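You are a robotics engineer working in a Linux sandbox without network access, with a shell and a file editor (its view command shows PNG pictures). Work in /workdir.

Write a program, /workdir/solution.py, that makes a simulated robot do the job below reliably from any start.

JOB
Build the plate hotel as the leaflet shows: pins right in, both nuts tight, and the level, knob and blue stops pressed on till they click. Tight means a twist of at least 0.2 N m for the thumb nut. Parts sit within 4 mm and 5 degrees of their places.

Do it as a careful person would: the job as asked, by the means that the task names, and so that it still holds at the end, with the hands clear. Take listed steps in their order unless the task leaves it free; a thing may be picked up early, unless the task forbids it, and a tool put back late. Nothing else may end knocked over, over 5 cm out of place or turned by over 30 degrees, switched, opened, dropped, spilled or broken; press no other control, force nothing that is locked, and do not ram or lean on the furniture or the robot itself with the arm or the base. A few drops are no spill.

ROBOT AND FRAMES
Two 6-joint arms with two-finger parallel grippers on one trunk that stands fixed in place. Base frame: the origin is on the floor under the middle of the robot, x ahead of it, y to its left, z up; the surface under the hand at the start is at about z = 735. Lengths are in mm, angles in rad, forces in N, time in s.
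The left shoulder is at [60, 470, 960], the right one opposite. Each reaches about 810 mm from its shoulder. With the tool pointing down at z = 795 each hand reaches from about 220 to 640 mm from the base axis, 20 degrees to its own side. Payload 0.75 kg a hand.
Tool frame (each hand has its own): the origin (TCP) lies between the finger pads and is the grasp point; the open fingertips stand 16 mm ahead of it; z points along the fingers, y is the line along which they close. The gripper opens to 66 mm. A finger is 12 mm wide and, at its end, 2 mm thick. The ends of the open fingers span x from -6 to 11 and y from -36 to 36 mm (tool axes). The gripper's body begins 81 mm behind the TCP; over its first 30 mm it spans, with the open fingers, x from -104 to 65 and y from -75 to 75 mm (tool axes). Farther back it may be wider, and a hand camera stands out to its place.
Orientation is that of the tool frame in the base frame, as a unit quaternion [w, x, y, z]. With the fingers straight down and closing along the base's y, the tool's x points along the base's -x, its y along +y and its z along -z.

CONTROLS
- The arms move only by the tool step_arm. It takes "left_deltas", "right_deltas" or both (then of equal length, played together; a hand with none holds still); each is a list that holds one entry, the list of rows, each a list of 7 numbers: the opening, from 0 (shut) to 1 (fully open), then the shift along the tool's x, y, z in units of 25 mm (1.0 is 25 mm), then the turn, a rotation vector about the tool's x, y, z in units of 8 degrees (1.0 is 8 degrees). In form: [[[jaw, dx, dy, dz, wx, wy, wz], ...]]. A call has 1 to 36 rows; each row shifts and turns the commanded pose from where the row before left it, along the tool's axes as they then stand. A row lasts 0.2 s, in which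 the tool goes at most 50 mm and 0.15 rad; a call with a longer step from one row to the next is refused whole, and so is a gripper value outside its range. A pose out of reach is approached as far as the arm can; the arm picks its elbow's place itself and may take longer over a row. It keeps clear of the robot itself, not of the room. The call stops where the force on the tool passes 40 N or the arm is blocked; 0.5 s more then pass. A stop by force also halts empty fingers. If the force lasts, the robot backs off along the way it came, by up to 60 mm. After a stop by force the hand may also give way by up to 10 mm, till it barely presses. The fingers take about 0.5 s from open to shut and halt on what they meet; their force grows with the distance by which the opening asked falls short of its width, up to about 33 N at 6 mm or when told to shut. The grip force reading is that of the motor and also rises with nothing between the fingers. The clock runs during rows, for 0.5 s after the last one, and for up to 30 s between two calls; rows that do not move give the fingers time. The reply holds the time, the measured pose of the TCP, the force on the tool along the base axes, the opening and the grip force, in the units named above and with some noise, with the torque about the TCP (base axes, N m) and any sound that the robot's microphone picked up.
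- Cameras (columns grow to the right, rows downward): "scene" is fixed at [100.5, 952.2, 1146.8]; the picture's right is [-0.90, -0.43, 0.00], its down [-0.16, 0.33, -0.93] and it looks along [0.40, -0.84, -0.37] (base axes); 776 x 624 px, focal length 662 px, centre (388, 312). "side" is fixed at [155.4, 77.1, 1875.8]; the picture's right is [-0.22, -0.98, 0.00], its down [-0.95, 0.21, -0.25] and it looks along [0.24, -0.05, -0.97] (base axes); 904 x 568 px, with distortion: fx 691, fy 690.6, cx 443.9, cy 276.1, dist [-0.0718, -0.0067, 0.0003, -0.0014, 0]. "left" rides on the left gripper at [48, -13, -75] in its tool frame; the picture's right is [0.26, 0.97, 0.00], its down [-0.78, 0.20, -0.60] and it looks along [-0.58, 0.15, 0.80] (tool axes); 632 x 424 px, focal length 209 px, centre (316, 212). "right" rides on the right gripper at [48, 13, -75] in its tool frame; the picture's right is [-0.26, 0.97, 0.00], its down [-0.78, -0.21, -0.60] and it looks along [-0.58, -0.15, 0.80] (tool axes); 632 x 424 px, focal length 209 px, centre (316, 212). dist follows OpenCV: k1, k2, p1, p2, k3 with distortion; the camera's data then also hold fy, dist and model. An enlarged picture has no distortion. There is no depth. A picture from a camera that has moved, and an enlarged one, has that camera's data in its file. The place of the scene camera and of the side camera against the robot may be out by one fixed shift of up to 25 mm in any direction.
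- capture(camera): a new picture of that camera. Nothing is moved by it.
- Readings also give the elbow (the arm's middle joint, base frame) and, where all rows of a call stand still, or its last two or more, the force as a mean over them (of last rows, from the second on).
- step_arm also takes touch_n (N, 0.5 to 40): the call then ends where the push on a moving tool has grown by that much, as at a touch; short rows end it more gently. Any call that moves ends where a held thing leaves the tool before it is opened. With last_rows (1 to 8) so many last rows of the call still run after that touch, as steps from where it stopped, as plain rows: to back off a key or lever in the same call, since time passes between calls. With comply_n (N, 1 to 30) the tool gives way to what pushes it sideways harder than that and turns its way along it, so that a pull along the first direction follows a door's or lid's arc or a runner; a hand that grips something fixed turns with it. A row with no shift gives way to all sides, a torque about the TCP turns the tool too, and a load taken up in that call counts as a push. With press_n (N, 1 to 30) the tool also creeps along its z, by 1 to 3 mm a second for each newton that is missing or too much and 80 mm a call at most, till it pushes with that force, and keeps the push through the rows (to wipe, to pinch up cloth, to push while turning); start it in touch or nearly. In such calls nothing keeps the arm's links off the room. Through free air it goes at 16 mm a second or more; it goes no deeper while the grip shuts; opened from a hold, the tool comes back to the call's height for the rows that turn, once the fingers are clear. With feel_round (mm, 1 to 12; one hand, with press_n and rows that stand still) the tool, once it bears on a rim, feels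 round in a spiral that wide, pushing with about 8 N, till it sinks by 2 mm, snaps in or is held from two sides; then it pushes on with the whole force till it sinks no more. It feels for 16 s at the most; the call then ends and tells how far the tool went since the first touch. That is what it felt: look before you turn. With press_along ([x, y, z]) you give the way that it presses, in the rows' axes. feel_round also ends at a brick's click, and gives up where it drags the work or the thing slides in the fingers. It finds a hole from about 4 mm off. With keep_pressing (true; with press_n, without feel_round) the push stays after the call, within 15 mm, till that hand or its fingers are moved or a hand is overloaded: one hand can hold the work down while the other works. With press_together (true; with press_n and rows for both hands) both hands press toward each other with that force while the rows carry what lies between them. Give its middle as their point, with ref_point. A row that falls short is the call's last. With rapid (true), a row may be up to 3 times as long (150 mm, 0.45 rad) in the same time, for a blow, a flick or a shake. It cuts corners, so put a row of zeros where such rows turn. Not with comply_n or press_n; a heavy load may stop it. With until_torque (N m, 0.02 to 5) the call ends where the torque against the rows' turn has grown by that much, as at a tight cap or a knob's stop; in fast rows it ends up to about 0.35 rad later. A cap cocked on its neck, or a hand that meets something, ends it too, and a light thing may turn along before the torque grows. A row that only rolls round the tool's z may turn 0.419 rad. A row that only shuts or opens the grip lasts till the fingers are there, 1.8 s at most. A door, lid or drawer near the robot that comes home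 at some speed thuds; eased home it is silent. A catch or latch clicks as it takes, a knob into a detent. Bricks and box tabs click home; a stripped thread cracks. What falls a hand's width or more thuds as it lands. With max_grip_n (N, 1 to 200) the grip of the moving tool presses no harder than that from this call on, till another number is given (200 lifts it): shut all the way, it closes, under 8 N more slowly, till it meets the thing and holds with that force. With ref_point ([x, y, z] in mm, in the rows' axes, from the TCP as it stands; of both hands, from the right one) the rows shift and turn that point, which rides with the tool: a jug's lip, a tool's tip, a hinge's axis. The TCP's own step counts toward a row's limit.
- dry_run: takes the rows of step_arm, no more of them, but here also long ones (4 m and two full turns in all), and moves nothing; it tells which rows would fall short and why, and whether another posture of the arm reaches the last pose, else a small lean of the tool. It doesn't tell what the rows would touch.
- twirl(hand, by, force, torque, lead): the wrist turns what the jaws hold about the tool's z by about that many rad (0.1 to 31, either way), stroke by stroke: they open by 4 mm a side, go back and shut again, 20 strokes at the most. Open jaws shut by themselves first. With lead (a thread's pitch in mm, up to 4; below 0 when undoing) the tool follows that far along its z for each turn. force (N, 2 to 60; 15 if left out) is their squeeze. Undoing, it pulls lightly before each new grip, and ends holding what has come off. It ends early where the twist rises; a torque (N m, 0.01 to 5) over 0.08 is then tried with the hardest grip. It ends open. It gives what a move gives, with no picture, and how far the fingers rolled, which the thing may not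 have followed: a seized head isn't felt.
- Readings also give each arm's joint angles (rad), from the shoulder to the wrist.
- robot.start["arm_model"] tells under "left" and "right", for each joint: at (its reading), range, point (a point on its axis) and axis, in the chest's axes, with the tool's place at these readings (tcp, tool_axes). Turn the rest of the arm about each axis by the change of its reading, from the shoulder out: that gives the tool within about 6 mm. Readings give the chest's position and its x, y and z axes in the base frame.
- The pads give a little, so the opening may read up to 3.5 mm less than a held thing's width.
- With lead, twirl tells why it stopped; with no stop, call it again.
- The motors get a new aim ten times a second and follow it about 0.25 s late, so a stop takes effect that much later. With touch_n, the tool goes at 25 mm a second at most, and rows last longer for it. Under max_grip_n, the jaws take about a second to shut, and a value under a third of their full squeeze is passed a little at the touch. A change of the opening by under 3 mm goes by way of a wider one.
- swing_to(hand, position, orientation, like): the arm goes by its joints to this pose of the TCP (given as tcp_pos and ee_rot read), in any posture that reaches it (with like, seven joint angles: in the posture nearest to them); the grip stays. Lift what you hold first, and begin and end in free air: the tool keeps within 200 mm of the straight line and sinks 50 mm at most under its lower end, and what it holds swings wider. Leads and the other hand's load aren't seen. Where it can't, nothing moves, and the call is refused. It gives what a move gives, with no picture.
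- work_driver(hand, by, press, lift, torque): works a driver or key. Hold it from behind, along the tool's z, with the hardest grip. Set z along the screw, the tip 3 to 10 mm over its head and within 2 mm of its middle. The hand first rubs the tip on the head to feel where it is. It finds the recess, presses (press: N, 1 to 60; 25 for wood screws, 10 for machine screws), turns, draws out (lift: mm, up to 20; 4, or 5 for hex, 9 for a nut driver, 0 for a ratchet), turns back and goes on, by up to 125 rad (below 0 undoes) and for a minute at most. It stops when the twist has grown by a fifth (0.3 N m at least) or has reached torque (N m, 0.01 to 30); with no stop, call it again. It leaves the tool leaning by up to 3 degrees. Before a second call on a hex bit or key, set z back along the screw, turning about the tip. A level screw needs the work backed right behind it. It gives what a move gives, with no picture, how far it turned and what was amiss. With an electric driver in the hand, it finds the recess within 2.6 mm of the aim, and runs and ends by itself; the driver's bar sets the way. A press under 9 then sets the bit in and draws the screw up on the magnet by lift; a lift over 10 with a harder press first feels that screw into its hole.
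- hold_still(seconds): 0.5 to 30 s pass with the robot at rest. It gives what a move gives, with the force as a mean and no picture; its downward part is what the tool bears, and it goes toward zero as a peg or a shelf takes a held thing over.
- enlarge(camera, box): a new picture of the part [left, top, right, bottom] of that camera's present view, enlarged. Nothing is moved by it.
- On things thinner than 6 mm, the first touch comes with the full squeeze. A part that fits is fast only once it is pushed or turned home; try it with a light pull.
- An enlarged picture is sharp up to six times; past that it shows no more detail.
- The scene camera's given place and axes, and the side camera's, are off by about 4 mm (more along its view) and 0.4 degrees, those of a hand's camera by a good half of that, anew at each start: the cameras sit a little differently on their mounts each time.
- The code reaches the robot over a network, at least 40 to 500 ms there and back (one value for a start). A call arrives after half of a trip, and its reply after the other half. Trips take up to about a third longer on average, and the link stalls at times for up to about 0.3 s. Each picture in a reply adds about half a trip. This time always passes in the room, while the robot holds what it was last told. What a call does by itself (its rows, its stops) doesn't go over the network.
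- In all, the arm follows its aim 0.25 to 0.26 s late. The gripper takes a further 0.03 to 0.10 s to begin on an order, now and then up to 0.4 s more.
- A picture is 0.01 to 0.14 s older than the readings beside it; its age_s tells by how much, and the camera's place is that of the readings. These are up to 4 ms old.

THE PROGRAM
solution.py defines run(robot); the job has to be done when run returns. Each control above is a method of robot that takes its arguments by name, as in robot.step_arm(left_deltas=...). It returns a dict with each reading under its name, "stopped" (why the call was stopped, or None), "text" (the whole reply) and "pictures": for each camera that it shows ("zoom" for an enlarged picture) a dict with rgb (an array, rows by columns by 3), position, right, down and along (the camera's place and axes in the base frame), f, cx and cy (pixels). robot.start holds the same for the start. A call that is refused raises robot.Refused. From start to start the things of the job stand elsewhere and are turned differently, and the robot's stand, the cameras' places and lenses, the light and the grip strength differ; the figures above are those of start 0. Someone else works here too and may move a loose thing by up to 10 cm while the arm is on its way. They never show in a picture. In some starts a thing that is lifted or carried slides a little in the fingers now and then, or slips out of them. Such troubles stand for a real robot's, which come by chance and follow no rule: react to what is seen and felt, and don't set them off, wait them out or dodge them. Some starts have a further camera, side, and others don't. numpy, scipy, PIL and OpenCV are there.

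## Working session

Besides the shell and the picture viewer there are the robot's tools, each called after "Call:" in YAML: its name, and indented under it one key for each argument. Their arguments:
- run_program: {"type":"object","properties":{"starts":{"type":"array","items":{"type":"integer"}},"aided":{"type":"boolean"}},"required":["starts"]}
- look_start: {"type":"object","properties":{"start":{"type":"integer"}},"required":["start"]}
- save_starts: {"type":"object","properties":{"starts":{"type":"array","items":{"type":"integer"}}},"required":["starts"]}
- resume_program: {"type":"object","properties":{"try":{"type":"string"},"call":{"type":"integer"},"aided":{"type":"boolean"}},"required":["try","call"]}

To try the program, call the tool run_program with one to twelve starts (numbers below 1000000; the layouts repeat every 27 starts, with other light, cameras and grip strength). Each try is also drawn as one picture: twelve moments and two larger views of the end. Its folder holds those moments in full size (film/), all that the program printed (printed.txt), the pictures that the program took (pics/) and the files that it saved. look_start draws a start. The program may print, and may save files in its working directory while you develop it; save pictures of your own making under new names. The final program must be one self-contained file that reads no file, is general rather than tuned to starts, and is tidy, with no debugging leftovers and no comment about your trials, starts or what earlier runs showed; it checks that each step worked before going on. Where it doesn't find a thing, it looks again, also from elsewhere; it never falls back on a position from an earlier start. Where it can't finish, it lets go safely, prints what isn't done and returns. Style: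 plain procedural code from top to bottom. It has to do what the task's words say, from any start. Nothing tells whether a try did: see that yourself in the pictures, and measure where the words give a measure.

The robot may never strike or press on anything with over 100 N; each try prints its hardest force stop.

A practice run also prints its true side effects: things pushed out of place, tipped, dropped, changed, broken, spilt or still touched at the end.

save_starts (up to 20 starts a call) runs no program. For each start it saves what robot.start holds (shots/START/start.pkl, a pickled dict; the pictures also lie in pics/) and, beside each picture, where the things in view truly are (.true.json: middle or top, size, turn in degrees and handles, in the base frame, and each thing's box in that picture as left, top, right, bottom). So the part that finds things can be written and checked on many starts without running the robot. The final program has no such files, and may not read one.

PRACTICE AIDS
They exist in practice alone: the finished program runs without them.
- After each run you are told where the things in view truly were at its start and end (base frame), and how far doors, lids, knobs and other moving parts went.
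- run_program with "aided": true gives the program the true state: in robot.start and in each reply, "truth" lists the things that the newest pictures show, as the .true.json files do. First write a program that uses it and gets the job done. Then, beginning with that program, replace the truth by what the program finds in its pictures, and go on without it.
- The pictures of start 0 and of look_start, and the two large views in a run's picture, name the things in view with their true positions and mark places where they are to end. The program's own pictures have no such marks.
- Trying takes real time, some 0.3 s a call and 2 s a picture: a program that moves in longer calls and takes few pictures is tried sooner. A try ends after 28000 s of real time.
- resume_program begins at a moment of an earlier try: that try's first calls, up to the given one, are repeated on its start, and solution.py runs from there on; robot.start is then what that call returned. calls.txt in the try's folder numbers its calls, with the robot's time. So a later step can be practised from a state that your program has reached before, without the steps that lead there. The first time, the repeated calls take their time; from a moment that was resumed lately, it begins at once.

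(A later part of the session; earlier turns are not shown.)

View /workdir/runs/001_start0/pics/001_zoom.png

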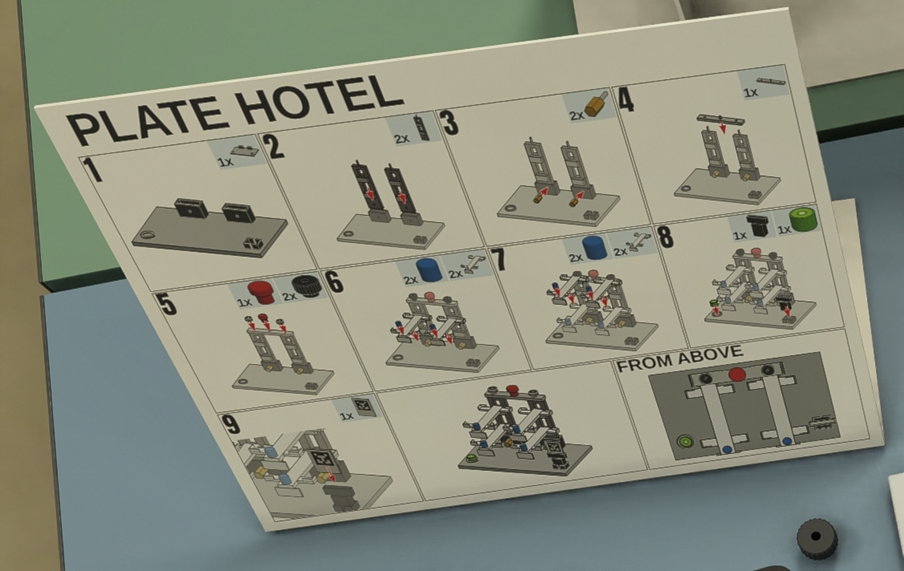

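View /workdir/runs/001_start0/pics/008_zoom.png

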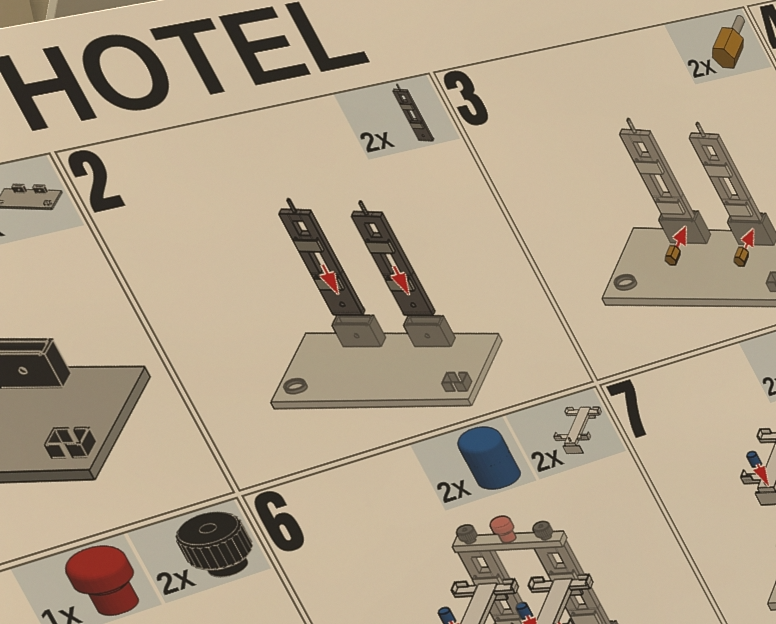

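View /workdir/runs/001_start0/pics/009_zoom.png

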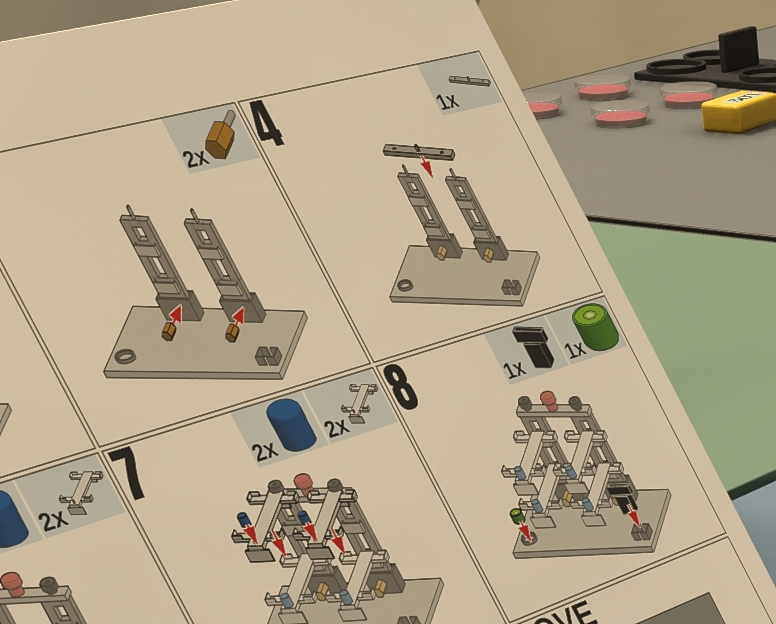

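View /workdir/runs/001_start0/film.png

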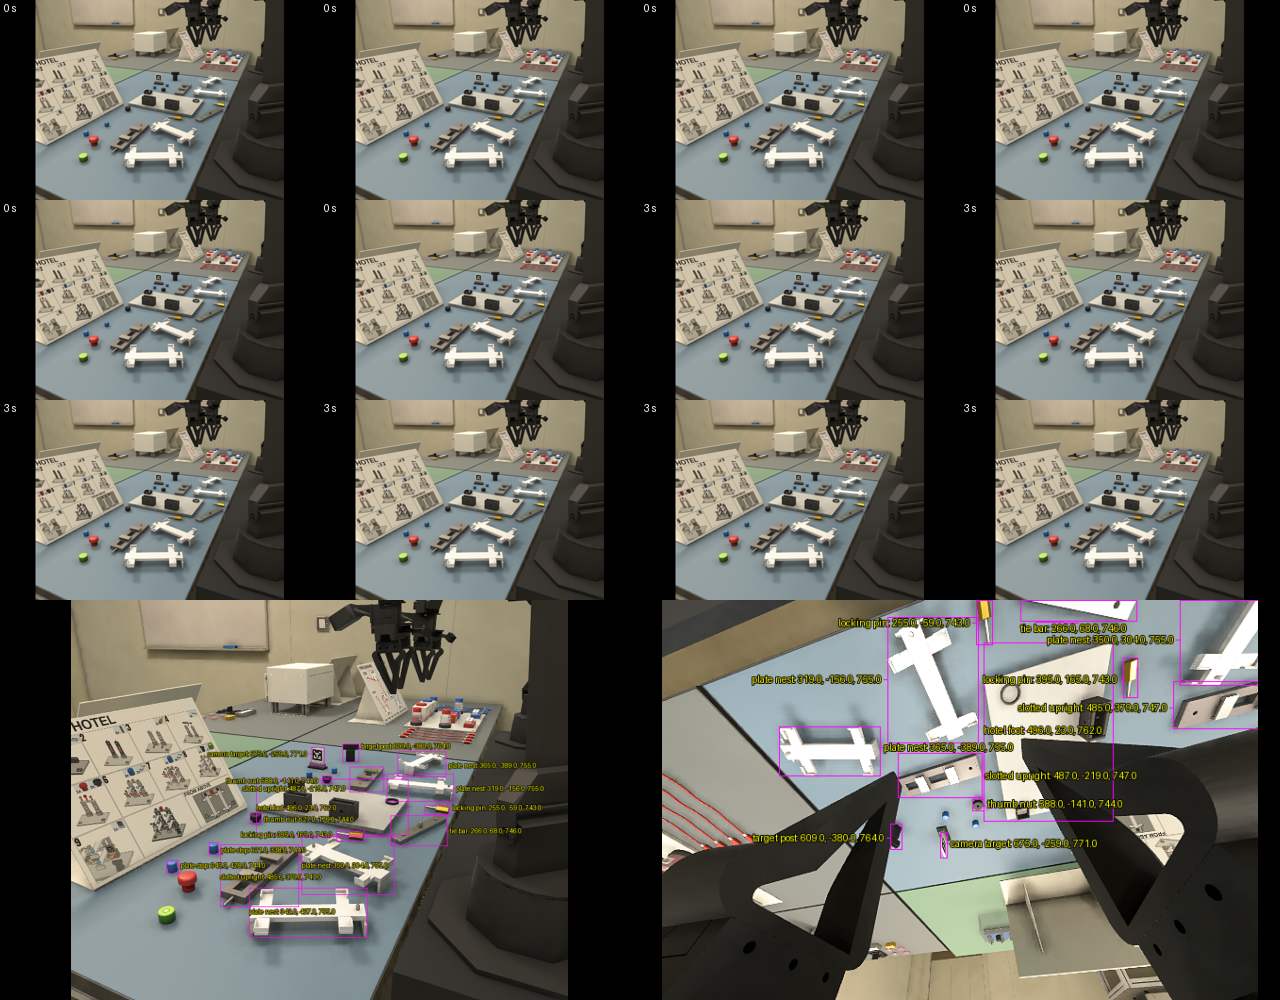

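View /workdir/runs/001_start0/pics/010_zoom.png

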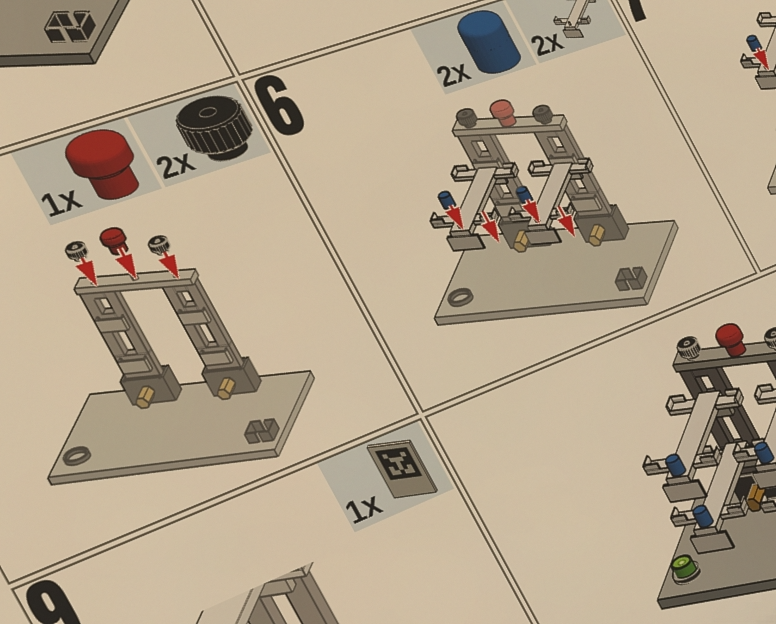

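View /workdir/runs/001_start0/pics/012_zoom.png

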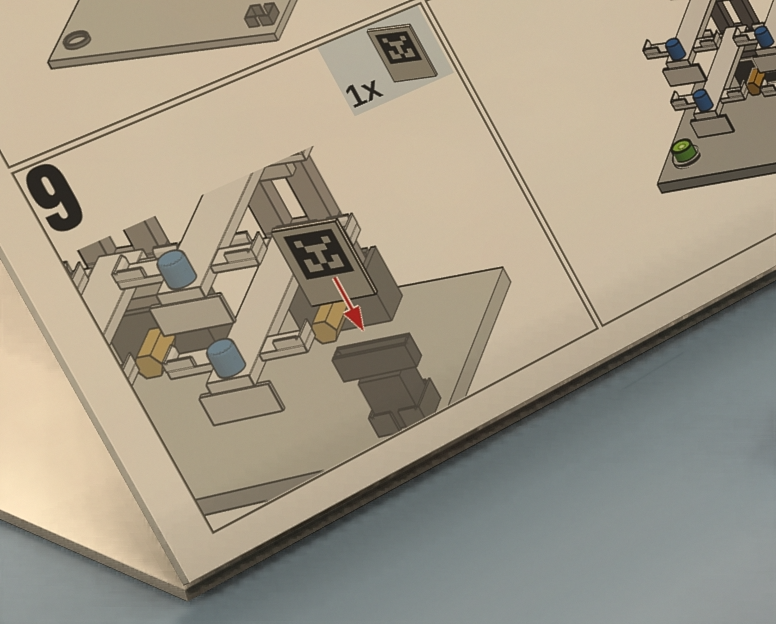

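View /workdir/runs/001_start0/pics/013_zoom.png

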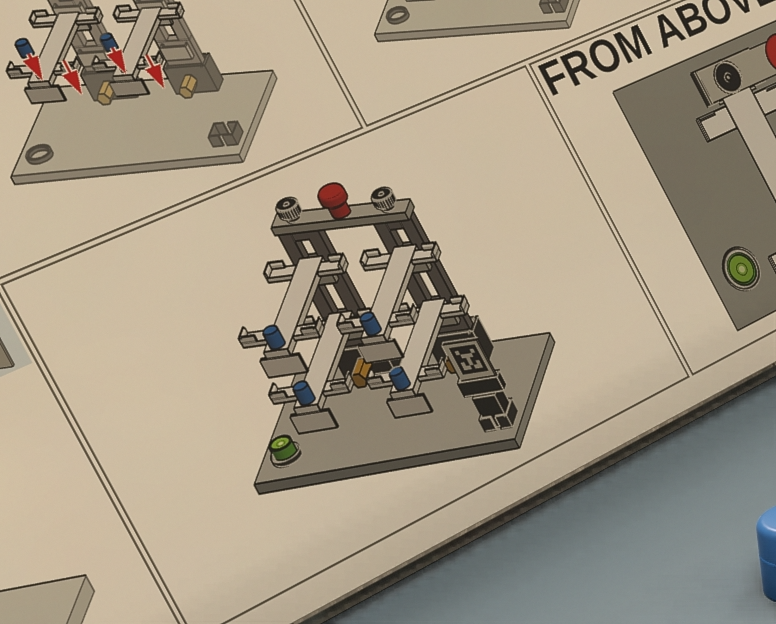

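View /workdir/runs/001_start0/pics/005_zoom.png

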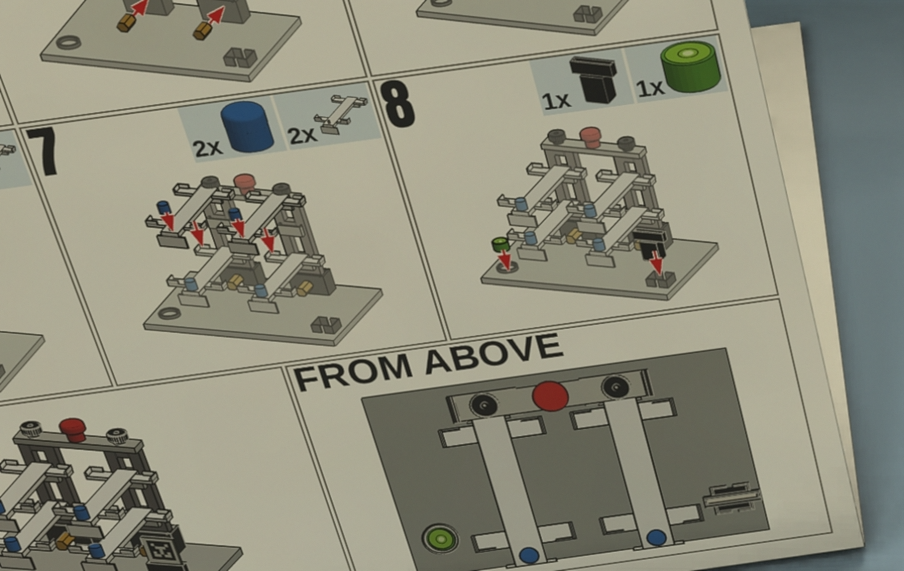

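```bash
cd /workdir; cat > /tmp/a.py <<'E'
import pickle,glob,json,numpy as np
from PIL import Image
ims=[]
for s in [0]+list(range(2,20)):
    d=pickle.load(open(f'shots/{s}/start.pkl','rb'))
    P=d['pictures']
    print(s,{k:(v['rgb'].shape,round(v['f']),np.round(v['position']).tolist()) for k,v in P.items()}, d['chest position'], d['chest axes'][0])
    T={}
    for f in glob.glob(f'shots/{s}/pics/*.true.json'):
        for t in json.load(open(f))['things']:
            T[(t['name'],tuple(t['centre']))]=t
    print('   ',[(k[0][-7:],[int(x) for x in k[1]],int(T[k]['yaw'])) for k in sorted(T)])
E
python3 /tmp/a.py
```

```text
0 {'scene': ((624, 776, 3), 662, [100.0, 952.0, 1147.0]), 'right': ((424, 632, 3), 209, [280.0, -119.0, 1127.0]), 'left': ((424, 632, 3), 209, [273.0, 137.0, 1135.0]), 'side': ((568, 904, 3), 691, [155.0, 77.0, 1876.0])} [0.0, 0.1, 960.2] [1.0, -0.0002, 0.0]
    [(' target', [675, -259, 771], -3), ('el foot', [496, 23, 762], 0), ('ing pin', [255, -59, 743], -90), ('ing pin', [395, 165, 743], -81), ('te nest', [319, -156, 755], -83), ('te nest', [342, 467, 755], -63), ('te nest', [350, 304, 755], 75), ('te nest', [365, -389, 755], -15), ('te stop', [621, 338, 744], -179), ('te stop', [645, 428, 744], -71), ('upright', [485, 379, 747], 0), ('upright', [487, -219, 747], -177), ('et post', [609, -380, 764], -157), ('umb nut', [588, -141, 744], 70), ('umb nut', [627, 176, 744], 24), ('tie bar', [266, 68, 746], -113)]
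2 {'scene': ((624, 776, 3), 678, [-27.0, -925.0, 1241.0]), 'right': ((424, 632, 3), 209, [323.0, -296.0, 1115.0]), 'left': ((424, 632, 3), 209, [239.0, 23.0, 1151.0]), 'side': ((568, 904, 3), 672, [200.0, -84.0, 1892.0])} [-0.0, 0.0, 960.1] [1.0, -0.0002, 0.0]
    [(' target', [517, -513, 771], 12), ('el foot', [405, -80, 762], -90), ('ing pin', [224, 45, 743], -104), ('ing pin', [248, -231, 743], -90), ('te nest', [282, -325, 755], -82), ('te nest', [286, -483, 755], -61), ('te nest', [293, 202, 755], -72), ('te nest', [296, 378, 755], 104), ('te stop', [532, 196, 744], -17), ('te stop', [600, 217, 744], -34), ('upright', [428, -373, 747], 180), ('upright', [456, 214, 747], 8), ('et post', [489, -574, 764], -27), ('umb nut', [545, -297, 744], 114), ('umb nut', [600, -59, 744], -81), ('tie bar', [222, -91, 746], -110)]
3 {'scene': ((624, 776, 3), 857, [17.0, 1268.0, 1256.0]), 'right': ((424, 632, 3), 209, [313.0, -199.0, 1129.0]), 'left': ((424, 632, 3), 209, [279.0, 124.0, 1083.0]), 'side': ((568, 904, 3), 659, [103.0, 122.0, 1902.0])} [-0.1, 0.1, 960.1] [1.0, -0.0002, 0.0]
    [(' target', [568, -467, 771], -13), ('el foot', [455, -30, 762], -90), ('ing pin', [270, -159, 743], -100), ('ing pin', [278, 101, 743], -68), ('te nest', [324, -268, 755], -100), ('te nest', [334, 262, 755], -82), ('te nest', [344, -476, 755], -36), ('te nest', [365, 478, 755], 88), ('te stop', [565, 267, 744], -21), ('te stop', [574, 201, 744], -4), ('upright', [478, -333, 747], 178), ('upright', [485, 281, 747], 6), ('et post', [743, -216, 764], -5), ('umb nut', [590, -247, 744], 53), ('umb nut', [621, 176, 744], -64), ('tie bar', [272, -45, 746], -109)]
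4 {'scene': ((624, 776, 3), 771, [234.0, 994.0, 1175.0]), 'right': ((424, 632, 3), 209, [325.0, -226.0, 1143.0]), 'left': ((424, 632, 3), 209, [234.0, 50.0, 1152.0]), 'side': ((568, 904, 3), 653, [120.0, 123.0, 1906.0])} [0.1, -0.1, 960.0] [1.0, -0.0002, 0.0]
    [(' target', [669, -485, 771], -30), ('el foot', [455, -30, 762], -90), ('ing pin', [292, -170, 743], -80), ('ing pin', [305, 153, 743], -110), ('te nest', [324, 245, 755], -97), ('te nest', [325, 445, 755], -62), ('te nest', [338, -276, 755], -99), ('te nest', [343, -453, 755], 77), ('te stop', [550, 256, 744], -95), ('te stop', [560, 206, 744], 173), ('upright', [481, 298, 747], -10), ('upright', [485, -339, 747], 180), ('et post', [649, -155, 764], 139), ('umb nut', [605, 167, 744], -45), ('umb nut', [680, -249, 744], 10), ('tie bar', [270, -44, 746], -71)]
5 {'scene': ((624, 776, 3), 840, [222.0, 960.0, 1091.0]), 'right': ((424, 632, 3), 209, [364.0, -233.0, 1097.0]), 'left': ((424, 632, 3), 209, [294.0, 76.0, 1051.0]), 'side': ((568, 904, 3), 608, [112.0, 248.0, 1849.0])} [-0.0, 0.1, 959.8] [1.0, 0.0, 0.0]
    [(' target', [572, -422, 771], -4), ('el foot', [455, -30, 762], -90), ('ing pin', [296, 148, 743], -91), ('ing pin', [303, -189, 743], -81), ('te nest', [320, 443, 755], 5), ('te nest', [322, 246, 755], 75), ('te nest', [332, -505, 755], -77), ('te nest', [334, -305, 755], -114), ('te stop', [570, 168, 744], -2), ('te stop', [586, 302, 744], -94), ('upright', [492, -323, 747], -180), ('upright', [496, 264, 747], 4), ('et post', [485, -537, 764], -66), ('umb nut', [550, -269, 744], -145), ('umb nut', [617, 118, 744], -43), ('tie bar', [268, -45, 746], -97)]
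6 {'scene': ((624, 776, 3), 782, [338.0, 995.0, 1219.0]), 'right': ((424, 632, 3), 209, [290.0, -92.0, 1088.0]), 'left': ((424, 632, 3), 209, [275.0, 132.0, 1130.0]), 'side': ((568, 904, 3), 739, [5.0, 348.0, 2237.0])} [0.1, 0.0, 960.1] [1.0, -0.0002, 0.0]
    [(' target', [594, -431, 771], -37), ('el foot', [405, 20, 762], -90), ('ing pin', [252, 143, 743], -85), ('ing pin', [253, -146, 743], -90), ('te nest', [255, -404, 755], -4), ('te nest', [276, 403, 755], 93), ('te nest', [306, -223, 755], -88), ('te nest', [306, 257, 755], -95), ('te stop', [526, 252, 744], -103), ('te stop', [529, 327, 744], -173), ('upright', [445, 347, 747], -6), ('upright', [463, -281, 747], -177), ('et post', [561, -517, 764], 87), ('umb nut', [545, 196, 744], -82), ('umb nut', [612, -80, 744], -40), ('tie bar', [220, 12, 746], 106)]
7 {'scene': ((624, 776, 3), 732, [166.0, 962.0, 1079.0]), 'right': ((424, 632, 3), 209, [316.0, -192.0, 1116.0]), 'left': ((424, 632, 3), 209, [278.0, 124.0, 1118.0]), 'side': ((568, 904, 3), 677, [84.0, -286.0, 2222.0])} [-0.1, -0.1, 960.0] [1.0, -0.0002, 0.0]
    [(' target', [479, -499, 771], 32), ('el foot', [455, -30, 762], -90), ('ing pin', [269, -152, 743], -80), ('ing pin', [304, 123, 743], -96), ('te nest', [331, 223, 755], -92), ('te nest', [333, -422, 755], -88), ('te nest', [337, -279, 755], -83), ('te nest', [346, 397, 755], 125), ('te stop', [569, 227, 744], 112), ('te stop', [614, 134, 744], -172), ('upright', [483, -332, 747], -178), ('upright', [485, 279, 747], 0), ('et post', [323, -544, 764], 31), ('umb nut', [572, 182, 744], 62), ('umb nut', [607, -150, 744], -173), ('tie bar', [264, -23, 746], -87)]
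8 {'scene': ((624, 776, 3), 642, [247.0, 895.0, 1283.0]), 'right': ((424, 632, 3), 209, [264.0, -152.0, 1143.0]), 'left': ((424, 632, 3), 209, [295.0, 68.0, 1049.0]), 'side': ((568, 904, 3), 667, [181.0, -1.0, 1905.0])} [0.0, 0.0, 959.9] [1.0, -0.0002, 0.0]
    [(' target', [538, -517, 771], 22), ('el foot', [455, -30, 762], -90), ('ing pin', [281, 90, 743], -79), ('ing pin', [295, -193, 743], -77), ('te nest', [321, 250, 755], -81), ('te nest', [328, -290, 755], -89), ('te nest', [335, 446, 755], -97), ('te nest', [340, -487, 755], -49), ('te stop', [539, 263, 744], 176), ('te stop', [566, 196, 744], 162), ('upright', [481, 294, 747], 2), ('upright', [498, -322, 747], -177), ('et post', [754, -477, 764], -97), ('umb nut', [613, 84, 744], -151), ('umb nut', [632, -156, 744], -121), ('tie bar', [276, -45, 746], -95)]
9 {'scene': ((624, 776, 3), 821, [14.0, -942.0, 1144.0]), 'right': ((424, 632, 3), 209, [320.0, -186.0, 1109.0]), 'left': ((424, 632, 3), 209, [272.0, 139.0, 1089.0]), 'side': ((568, 904, 3), 673, [33.0, -400.0, 2165.0])} [0.2, 0.2, 960.0] [1.0, -0.0002, 0.0]
    [(' target', [464, -468, 771], -1), ('el foot', [455, -30, 762], -90), ('ing pin', [297, 138, 743], -90), ('ing pin', [299, -148, 743], -90), ('te nest', [312, -423, 755], -90), ('te nest', [336, -275, 755], -85), ('te nest', [341, 389, 755], 121), ('te nest', [363, 236, 755], -89), ('te stop', [586, 243, 744], -77), ('te stop', [613, 171, 744], 99), ('upright', [469, -322, 747], -179), ('upright', [521, 261, 747], 5), ('et post', [401, -557, 764], 175), ('umb nut', [581, -282, 744], 179), ('umb nut', [603, 122, 744], 31), ('tie bar', [265, -12, 746], -76)]
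10 {'scene': ((624, 776, 3), 857, [72.0, 1236.0, 1276.0]), 'right': ((424, 632, 3), 209, [366.0, -227.0, 1046.0]), 'left': ((424, 632, 3), 209, [287.0, 100.0, 1088.0]), 'side': ((568, 904, 3), 581, [192.0, 219.0, 1882.0])} [0.1, -0.1, 960.1] [1.0, 0.0, 0.0]
    [(' target', [576, -485, 771], 23), ('el foot', [455, -30, 762], -90), ('ing pin', [259, 128, 743], -87), ('ing pin', [284, -197, 743], -117), ('te nest', [304, 407, 755], 178), ('te nest', [320, 214, 755], -90), ('te nest', [328, -296, 755], -95), ('te nest', [333, -486, 755], 22), ('te stop', [537, 257, 744], -8), ('te stop', [543, 318, 744], -113), ('upright', [474, 270, 747], 4), ('upright', [494, -319, 747], -177), ('et post', [761, -331, 764], -50), ('umb nut', [599, -91, 744], 32), ('umb nut', [621, 56, 744], 81), ('tie bar', [273, -15, 746], -104)]
11 {'scene': ((624, 776, 3), 771, [60.0, 837.0, 1133.0]), 'right': ((424, 632, 3), 209, [334.0, -254.0, 1051.0]), 'left': ((424, 632, 3), 209, [297.0, 59.0, 1073.0]), 'side': ((568, 904, 3), 700, [212.0, -67.0, 1880.0])} [0.0, 0.1, 960.1] [1.0, 0.0, 0.0]
    [(' target', [450, -517, 771], 10), ('el foot', [595, -73, 762], 1), ('ing pin', [261, -181, 743], -88), ('ing pin', [356, 186, 743], -122), ('te nest', [314, -455, 755], -2), ('te nest', [331, -280, 755], -93), ('te nest', [334, 337, 755], -26), ('te nest', [438, 95, 755], -90), ('te stop', [560, 192, 744], 42), ('te stop', [605, 183, 744], 179), ('upright', [471, 286, 747], -2), ('upright', [493, -332, 747], -174), ('et post', [541, -499, 764], 96), ('umb nut', [608, -252, 744], -131), ('umb nut', [616, 124, 744], 24), ('tie bar', [289, -56, 746], 52)]
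12 {'scene': ((624, 776, 3), 641, [54.0, 861.0, 1199.0]), 'right': ((424, 632, 3), 209, [388.0, -267.0, 1048.0]), 'left': ((424, 632, 3), 209, [280.0, 119.0, 1124.0]), 'side': ((568, 904, 3), 739, [135.0, 57.0, 2220.0])} [-0.1, -0.2, 959.9] [1.0, -0.0002, 0.0]
    [(' target', [647, -467, 771], 5), ('el foot', [455, -30, 762], -90), ('ing pin', [275, -133, 743], -90), ('ing pin', [305, 98, 743], -104), ('te nest', [292, -430, 755], 177), ('te nest', [326, 394, 755], -41), ('te nest', [338, 230, 755], -88), ('te nest', [351, -269, 755], -87), ('te stop', [567, 212, 744], -19), ('te stop', [617, 322, 744], -51), ('upright', [479, 314, 747], -5), ('upright', [481, -322, 747], 178), ('et post', [402, -420, 764], 155), ('umb nut', [615, 110, 744], 113), ('umb nut', [669, -188, 744], 73), ('tie bar', [263, -19, 746], -85)]
13 {'scene': ((624, 776, 3), 778, [160.0, 894.0, 1126.0]), 'right': ((424, 632, 3), 209, [370.0, -216.0, 1056.0]), 'left': ((424, 632, 3), 209, [280.0, 121.0, 1064.0]), 'side': ((568, 904, 3), 739, [2.0, 258.0, 2160.0])} [0.1, 0.1, 960.0] [1.0, -0.0002, 0.0]
    [(' target', [502, -530, 771], -11), ('el foot', [455, -30, 762], -90), ('ing pin', [296, -177, 743], -82), ('ing pin', [296, 100, 743], -89), ('te nest', [312, 215, 755], 79), ('te nest', [323, -457, 755], -100), ('te nest', [332, -298, 755], -114), ('te nest', [339, 386, 755], -47), ('te stop', [633, 217, 744], 95), ('te stop', [675, 237, 744], 164), ('upright', [483, -388, 747], 180), ('upright', [501, 277, 747], 10), ('et post', [573, -535, 764], 76), ('umb nut', [604, 128, 744], -158), ('umb nut', [610, -100, 744], -125), ('tie bar', [296, -55, 746], -75)]
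14 {'scene': ((624, 776, 3), 857, [23.0, -1309.0, 1335.0]), 'right': ((424, 632, 3), 209, [319.0, -246.0, 1124.0]), 'left': ((424, 632, 3), 209, [302.0, 40.0, 1111.0]), 'side': ((568, 904, 3), 671, [180.0, 60.0, 1892.0])} [0.0, 0.1, 960.0] [1.0, 0.0, 0.0]
    [(' target', [693, -514, 771], 37), ('el foot', [455, -80, 762], -90), ('ing pin', [261, 58, 743], -122), ('ing pin', [298, -213, 743], -88), ('te nest', [325, 150, 755], -91), ('te nest', [349, -336, 755], -82), ('te nest', [368, -545, 755], -139), ('te nest', [446, 433, 755], -96), ('te stop', [579, 183, 744], -168), ('te stop', [617, 128, 744], 28), ('upright', [473, 219, 747], 0), ('upright', [539, -388, 747], -178), ('et post', [511, -563, 764], 118), ('umb nut', [530, 167, 744], 107), ('umb nut', [602, -123, 744], -129), ('tie bar', [276, -99, 746], 112)]
15 {'scene': ((624, 776, 3), 812, [116.0, 949.0, 1060.0]), 'right': ((424, 632, 3), 209, [273.0, -136.0, 1128.0]), 'left': ((424, 632, 3), 209, [293.0, 80.0, 1067.0]), 'side': ((568, 904, 3), 689, [151.0, -39.0, 1903.0])} [-0.1, -0.1, 960.2] [1.0, -0.0002, 0.0]
    [(' target', [497, -496, 771], 2), ('el foot', [624, -98, 762], 172), ('ing pin', [282, -183, 743], -129), ('ing pin', [404, 108, 743], -81), ('te nest', [317, -300, 755], -90), ('te nest', [323, 198, 755], -93), ('te nest', [335, 442, 755], -28), ('te nest', [366, -469, 755], -153), ('te stop', [546, 92, 744], -157), ('te stop', [615, 300, 744], -24), ('upright', [470, 298, 747], -1), ('upright', [506, -342, 747], -175), ('et post', [715, -456, 764], -68), ('umb nut', [563, 187, 744], 81), ('umb nut', [610, -251, 744], -112), ('tie bar', [378, -25, 746], -94)]
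16 {'scene': ((624, 776, 3), 790, [372.0, 888.0, 1125.0]), 'right': ((424, 632, 3), 209, [300.0, -219.0, 1139.0]), 'left': ((424, 632, 3), 209, [292.0, 81.0, 1063.0]), 'side': ((568, 904, 3), 678, [746.0, -108.0, 1838.0])} [0.2, -0.0, 960.0] [1.0, -0.0002, 0.0]
    [(' target', [509, -538, 771], 18), ('el foot', [405, -80, 762], -90), ('ing pin', [209, 67, 743], -90), ('ing pin', [232, -225, 743], -110), ('te nest', [278, -330, 755], -106), ('te nest', [293, -519, 755], -4), ('te nest', [294, 154, 755], -91), ('te nest', [297, 335, 755], -93), ('te stop', [546, 196, 744], 159), ('te stop', [554, 290, 744], 46), ('upright', [469, 222, 747], 6), ('upright', [477, -380, 747], -169), ('et post', [383, -538, 764], -77), ('umb nut', [545, 100, 744], 23), ('umb nut', [569, -240, 744], -127), ('tie bar', [243, -77, 746], -97)]
17 {'scene': ((624, 776, 3), 767, [67.0, -940.0, 1273.0]), 'right': ((424, 632, 3), 209, [299.0, -221.0, 1134.0]), 'left': ((424, 632, 3), 209, [233.0, 59.0, 1133.0]), 'side': ((568, 904, 3), 739, [109.0, 42.0, 1905.0])} [0.1, -0.2, 960.0] [1.0, -0.0002, 0.0]
    [(' target', [570, -507, 771], 27), ('el foot', [455, -30, 762], -90), ('ing pin', [258, -186, 743], -88), ('ing pin', [282, 99, 743], -118), ('te nest', [289, -488, 755], -28), ('te nest', [323, 244, 755], -104), ('te nest', [331, -278, 755], -84), ('te nest', [346, 387, 755], -88), ('te stop', [572, 285, 744], 130), ('te stop', [612, 239, 744], -39), ('upright', [475, -376, 747], -180), ('upright', [484, 303, 747], 3), ('et post', [655, -415, 764], 159), ('umb nut', [554, 199, 744], 137), ('umb nut', [678, -209, 744], 133), ('tie bar', [272, -48, 746], 69)]
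18 {'scene': ((624, 776, 3), 743, [307.0, 949.0, 1161.0]), 'right': ((424, 632, 3), 209, [290.0, -89.0, 1094.0]), 'left': ((424, 632, 3), 209, [278.0, 125.0, 1111.0]), 'side': ((568, 904, 3), 697, [613.0, 65.0, 1870.0])} [-0.2, -0.2, 960.1] [1.0, -0.0002, 0.0]
    [(' target', [597, -318, 771], -7), ('el foot', [405, 20, 762], -90), ('ing pin', [242, -132, 743], -92), ('ing pin', [251, 141, 743], -107), ('te nest', [283, -227, 755], -88), ('te nest', [284, -425, 755], 139), ('te nest', [289, 427, 755], -177), ('te nest', [294, 258, 755], -84), ('te stop', [515, 406, 744], -152), ('te stop', [559, 227, 744], -151), ('upright', [424, -309, 747], -177), ('upright', [438, 316, 747], 5), ('et post', [677, -255, 764], 139), ('umb nut', [502, -193, 744], 145), ('umb nut', [509, 248, 744], -108), ('tie bar', [245, -8, 746], -89)]
19 {'scene': ((624, 776, 3), 639, [196.0, 1026.0, 1214.0]), 'right': ((424, 632, 3), 209, [232.0, -59.0, 1134.0]), 'left': ((424, 632, 3), 209, [277.0, 127.0, 1138.0]), 'side': ((568, 904, 3), 739, [609.0, 153.0, 2259.0])} [0.0, -0.1, 960.0] [1.0, -0.0002, 0.0]
    [(' target', [577, -373, 771], 9), ('el foot', [469, 8, 762], 172), ('ing pin', [239, -65, 743], -80), ('ing pin', [280, 211, 743], -106), ('te nest', [282, 310, 755], -89), ('te nest', [283, 524, 755], 118), ('te nest', [291, -177, 755], -91), ('te nest', [298, -347, 755], -66), ('te stop', [527, 311, 744], 19), ('te stop', [547, 206, 744], -147), ('upright', [433, 383, 747], -2), ('upright', [435, -239, 747], 180), ('et post', [524, -453, 764], -113), ('umb nut', [461, 217, 744], 66), ('umb nut', [515, -171, 744], -84), ('tie bar', [255, 60, 746], -95)]
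```

```bash
cd /workdir; mkdir -p v; cat > /tmp/a.py <<'E'
import pickle,glob,json,numpy as np
from PIL import Image
for name,ss in [('a',[2,3,4,5]),('b',[11,15,19,14])]:
    W=Image.new('RGB',(1808,1136))
    for i,s in enumerate(ss):
        d=pickle.load(open(f'shots/{s}/start.pkl','rb'))
        W.paste(Image.fromarray(d['pictures']['side']['rgb']),((i%2)*904,(i//2)*568))
    W.save(f'v/{name}.png')
E
python3 /tmp/a.py
```

```text
(no output)
```

View /workdir/v/a.png

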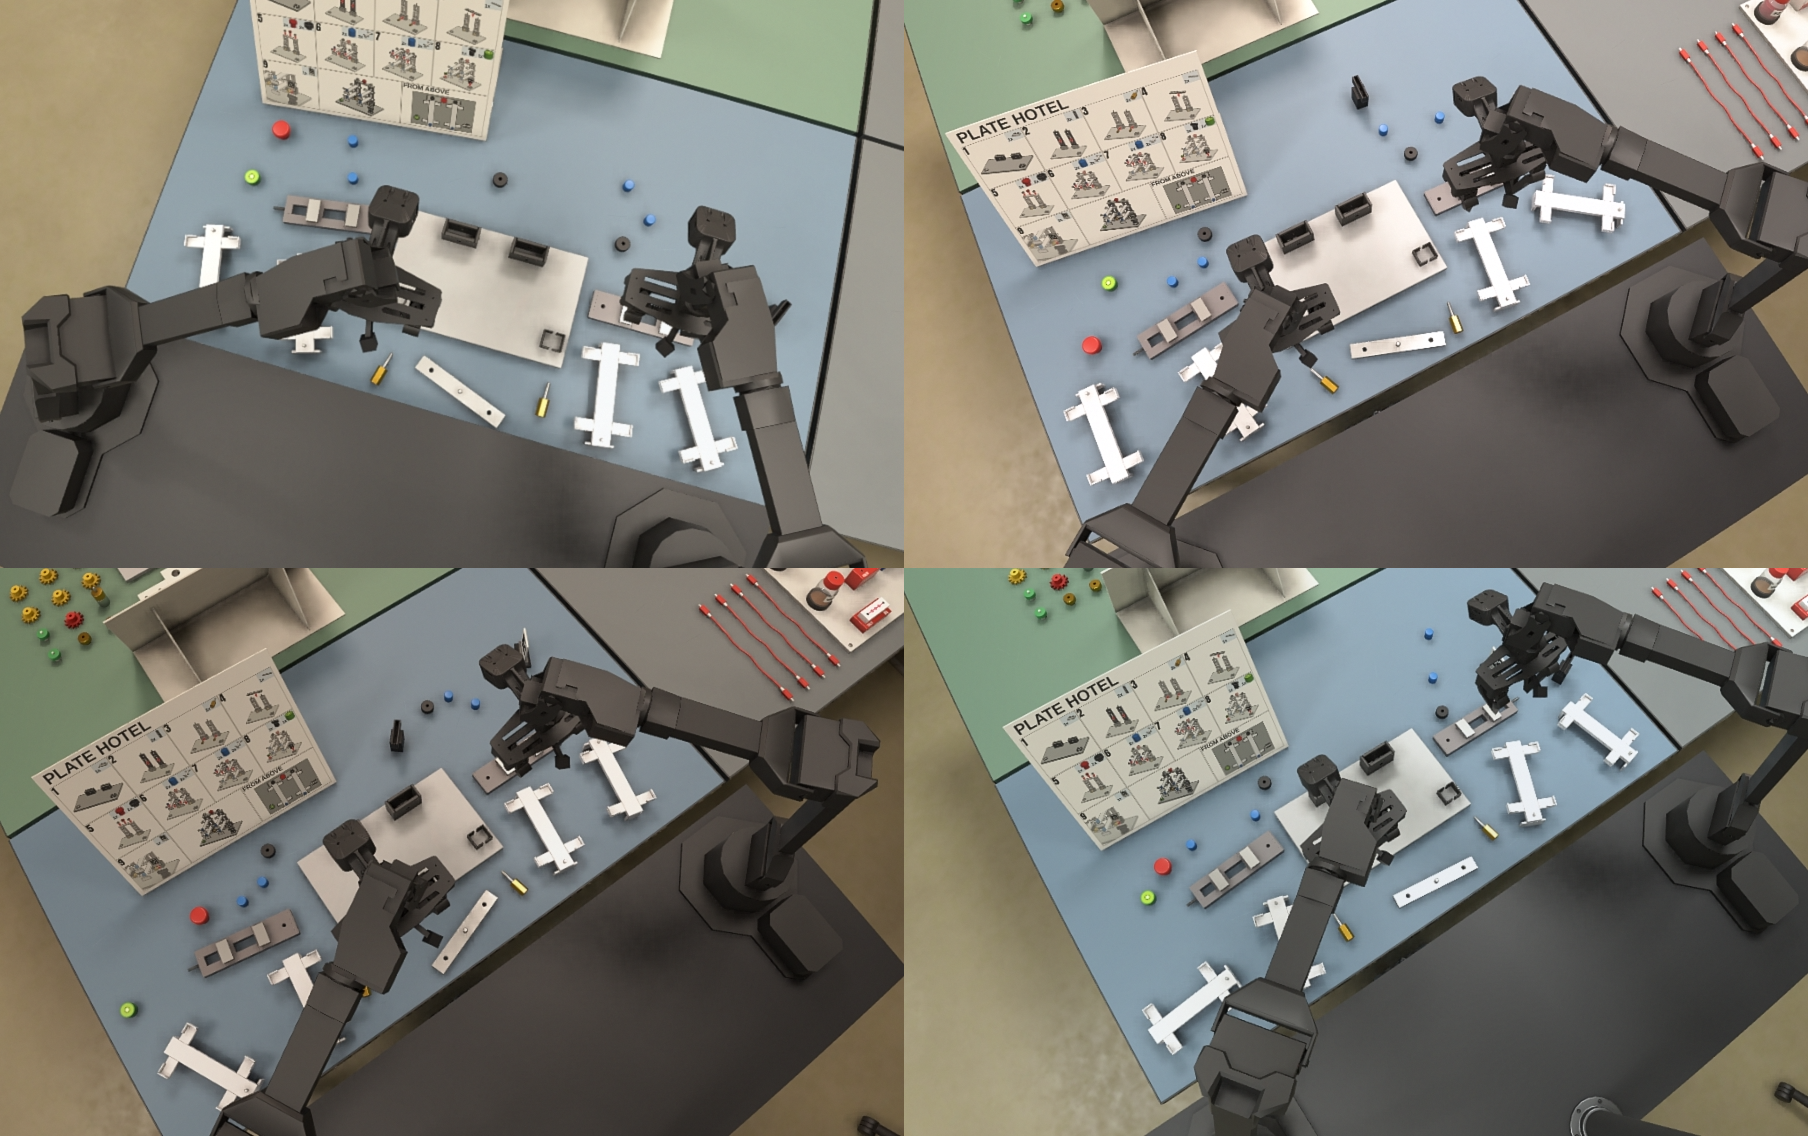

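View /workdir/v/b.png

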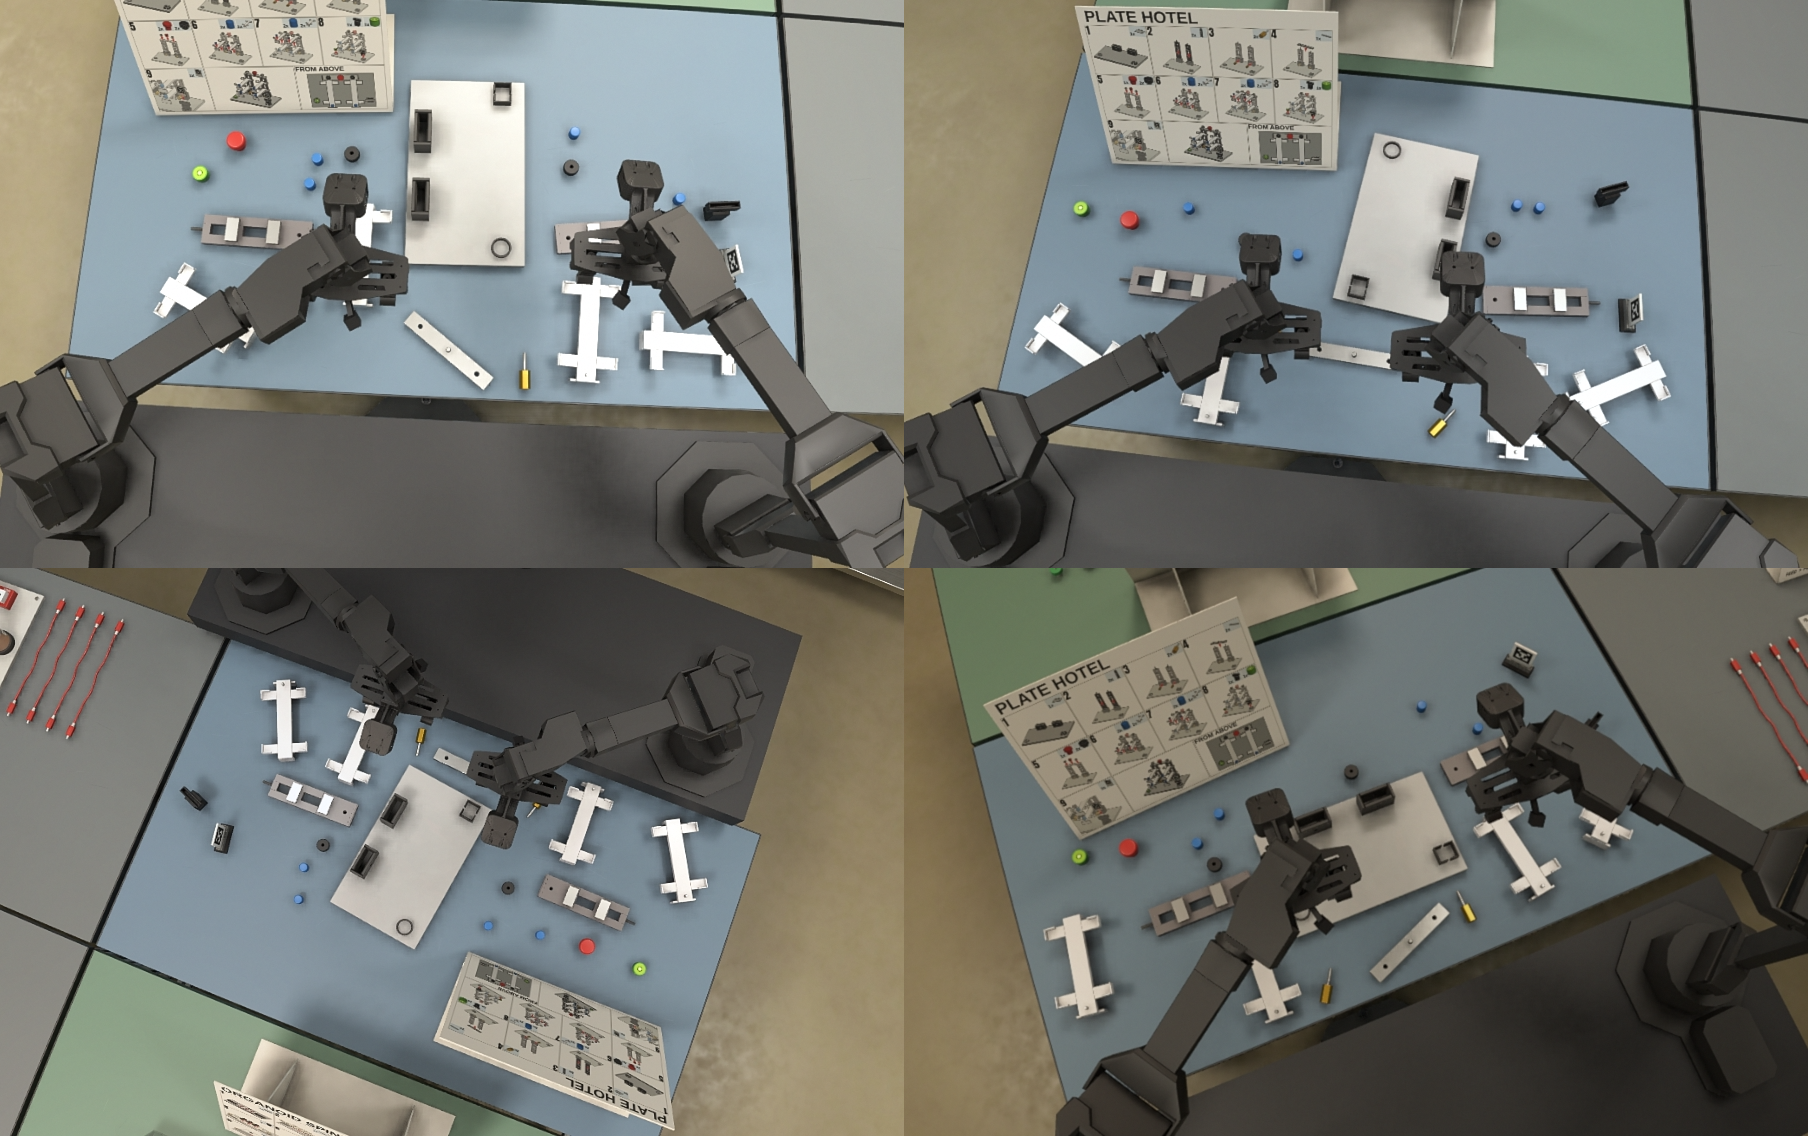

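Call:
save_starts:
  starts: [20,21,22,23,24,25,26,28,27,55,30,31]

```text
shots/20: start.pkl, pics/000_scene.true.json, pics/000_right.true.json, pics/000_left.true.json, pics/000_side.true.json
shots/21: start.pkl, pics/000_scene.true.json, pics/000_right.true.json, pics/000_left.true.json, pics/000_side.true.json
shots/22: start.pkl, pics/000_scene.true.json, pics/000_right.true.json, pics/000_left.true.json, pics/000_side.true.json
shots/23: start.pkl, pics/000_scene.true.json, pics/000_right.true.json, pics/000_left.true.json, pics/000_side.true.json
shots/24: start.pkl, pics/000_scene.true.json, pics/000_right.true.json, pics/000_left.true.json, pics/000_side.true.json
shots/25: start.pkl, pics/000_scene.true.json, pics/000_right.true.json, pics/000_left.true.json, pics/000_side.true.json
shots/26: start.pkl, pics/000_scene.true.json, pics/000_right.true.json, pics/000_left.true.json, pics/000_side.true.json
shots/28: start.pkl, pics/000_scene.true.json, pics/000_right.true.json, pics/000_left.true.json, pics/000_side.true.json
shots/27: start.pkl, pics/000_scene.true.json, pics/000_right.true.json, pics/000_left.true.json, pics/000_side.true.json
shots/55: start.pkl, pics/000_scene.true.json, pics/000_right.true.json, pics/000_left.true.json, pics/000_side.true.json
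shots/30: start.pkl, pics/000_scene.true.json, pics/000_right.true.json, pics/000_left.true.json, pics/000_side.true.json
shots/31: start.pkl, pics/000_scene.true.json, pics/000_right.true.json, pics/000_left.true.json, pics/000_side.true.json
```

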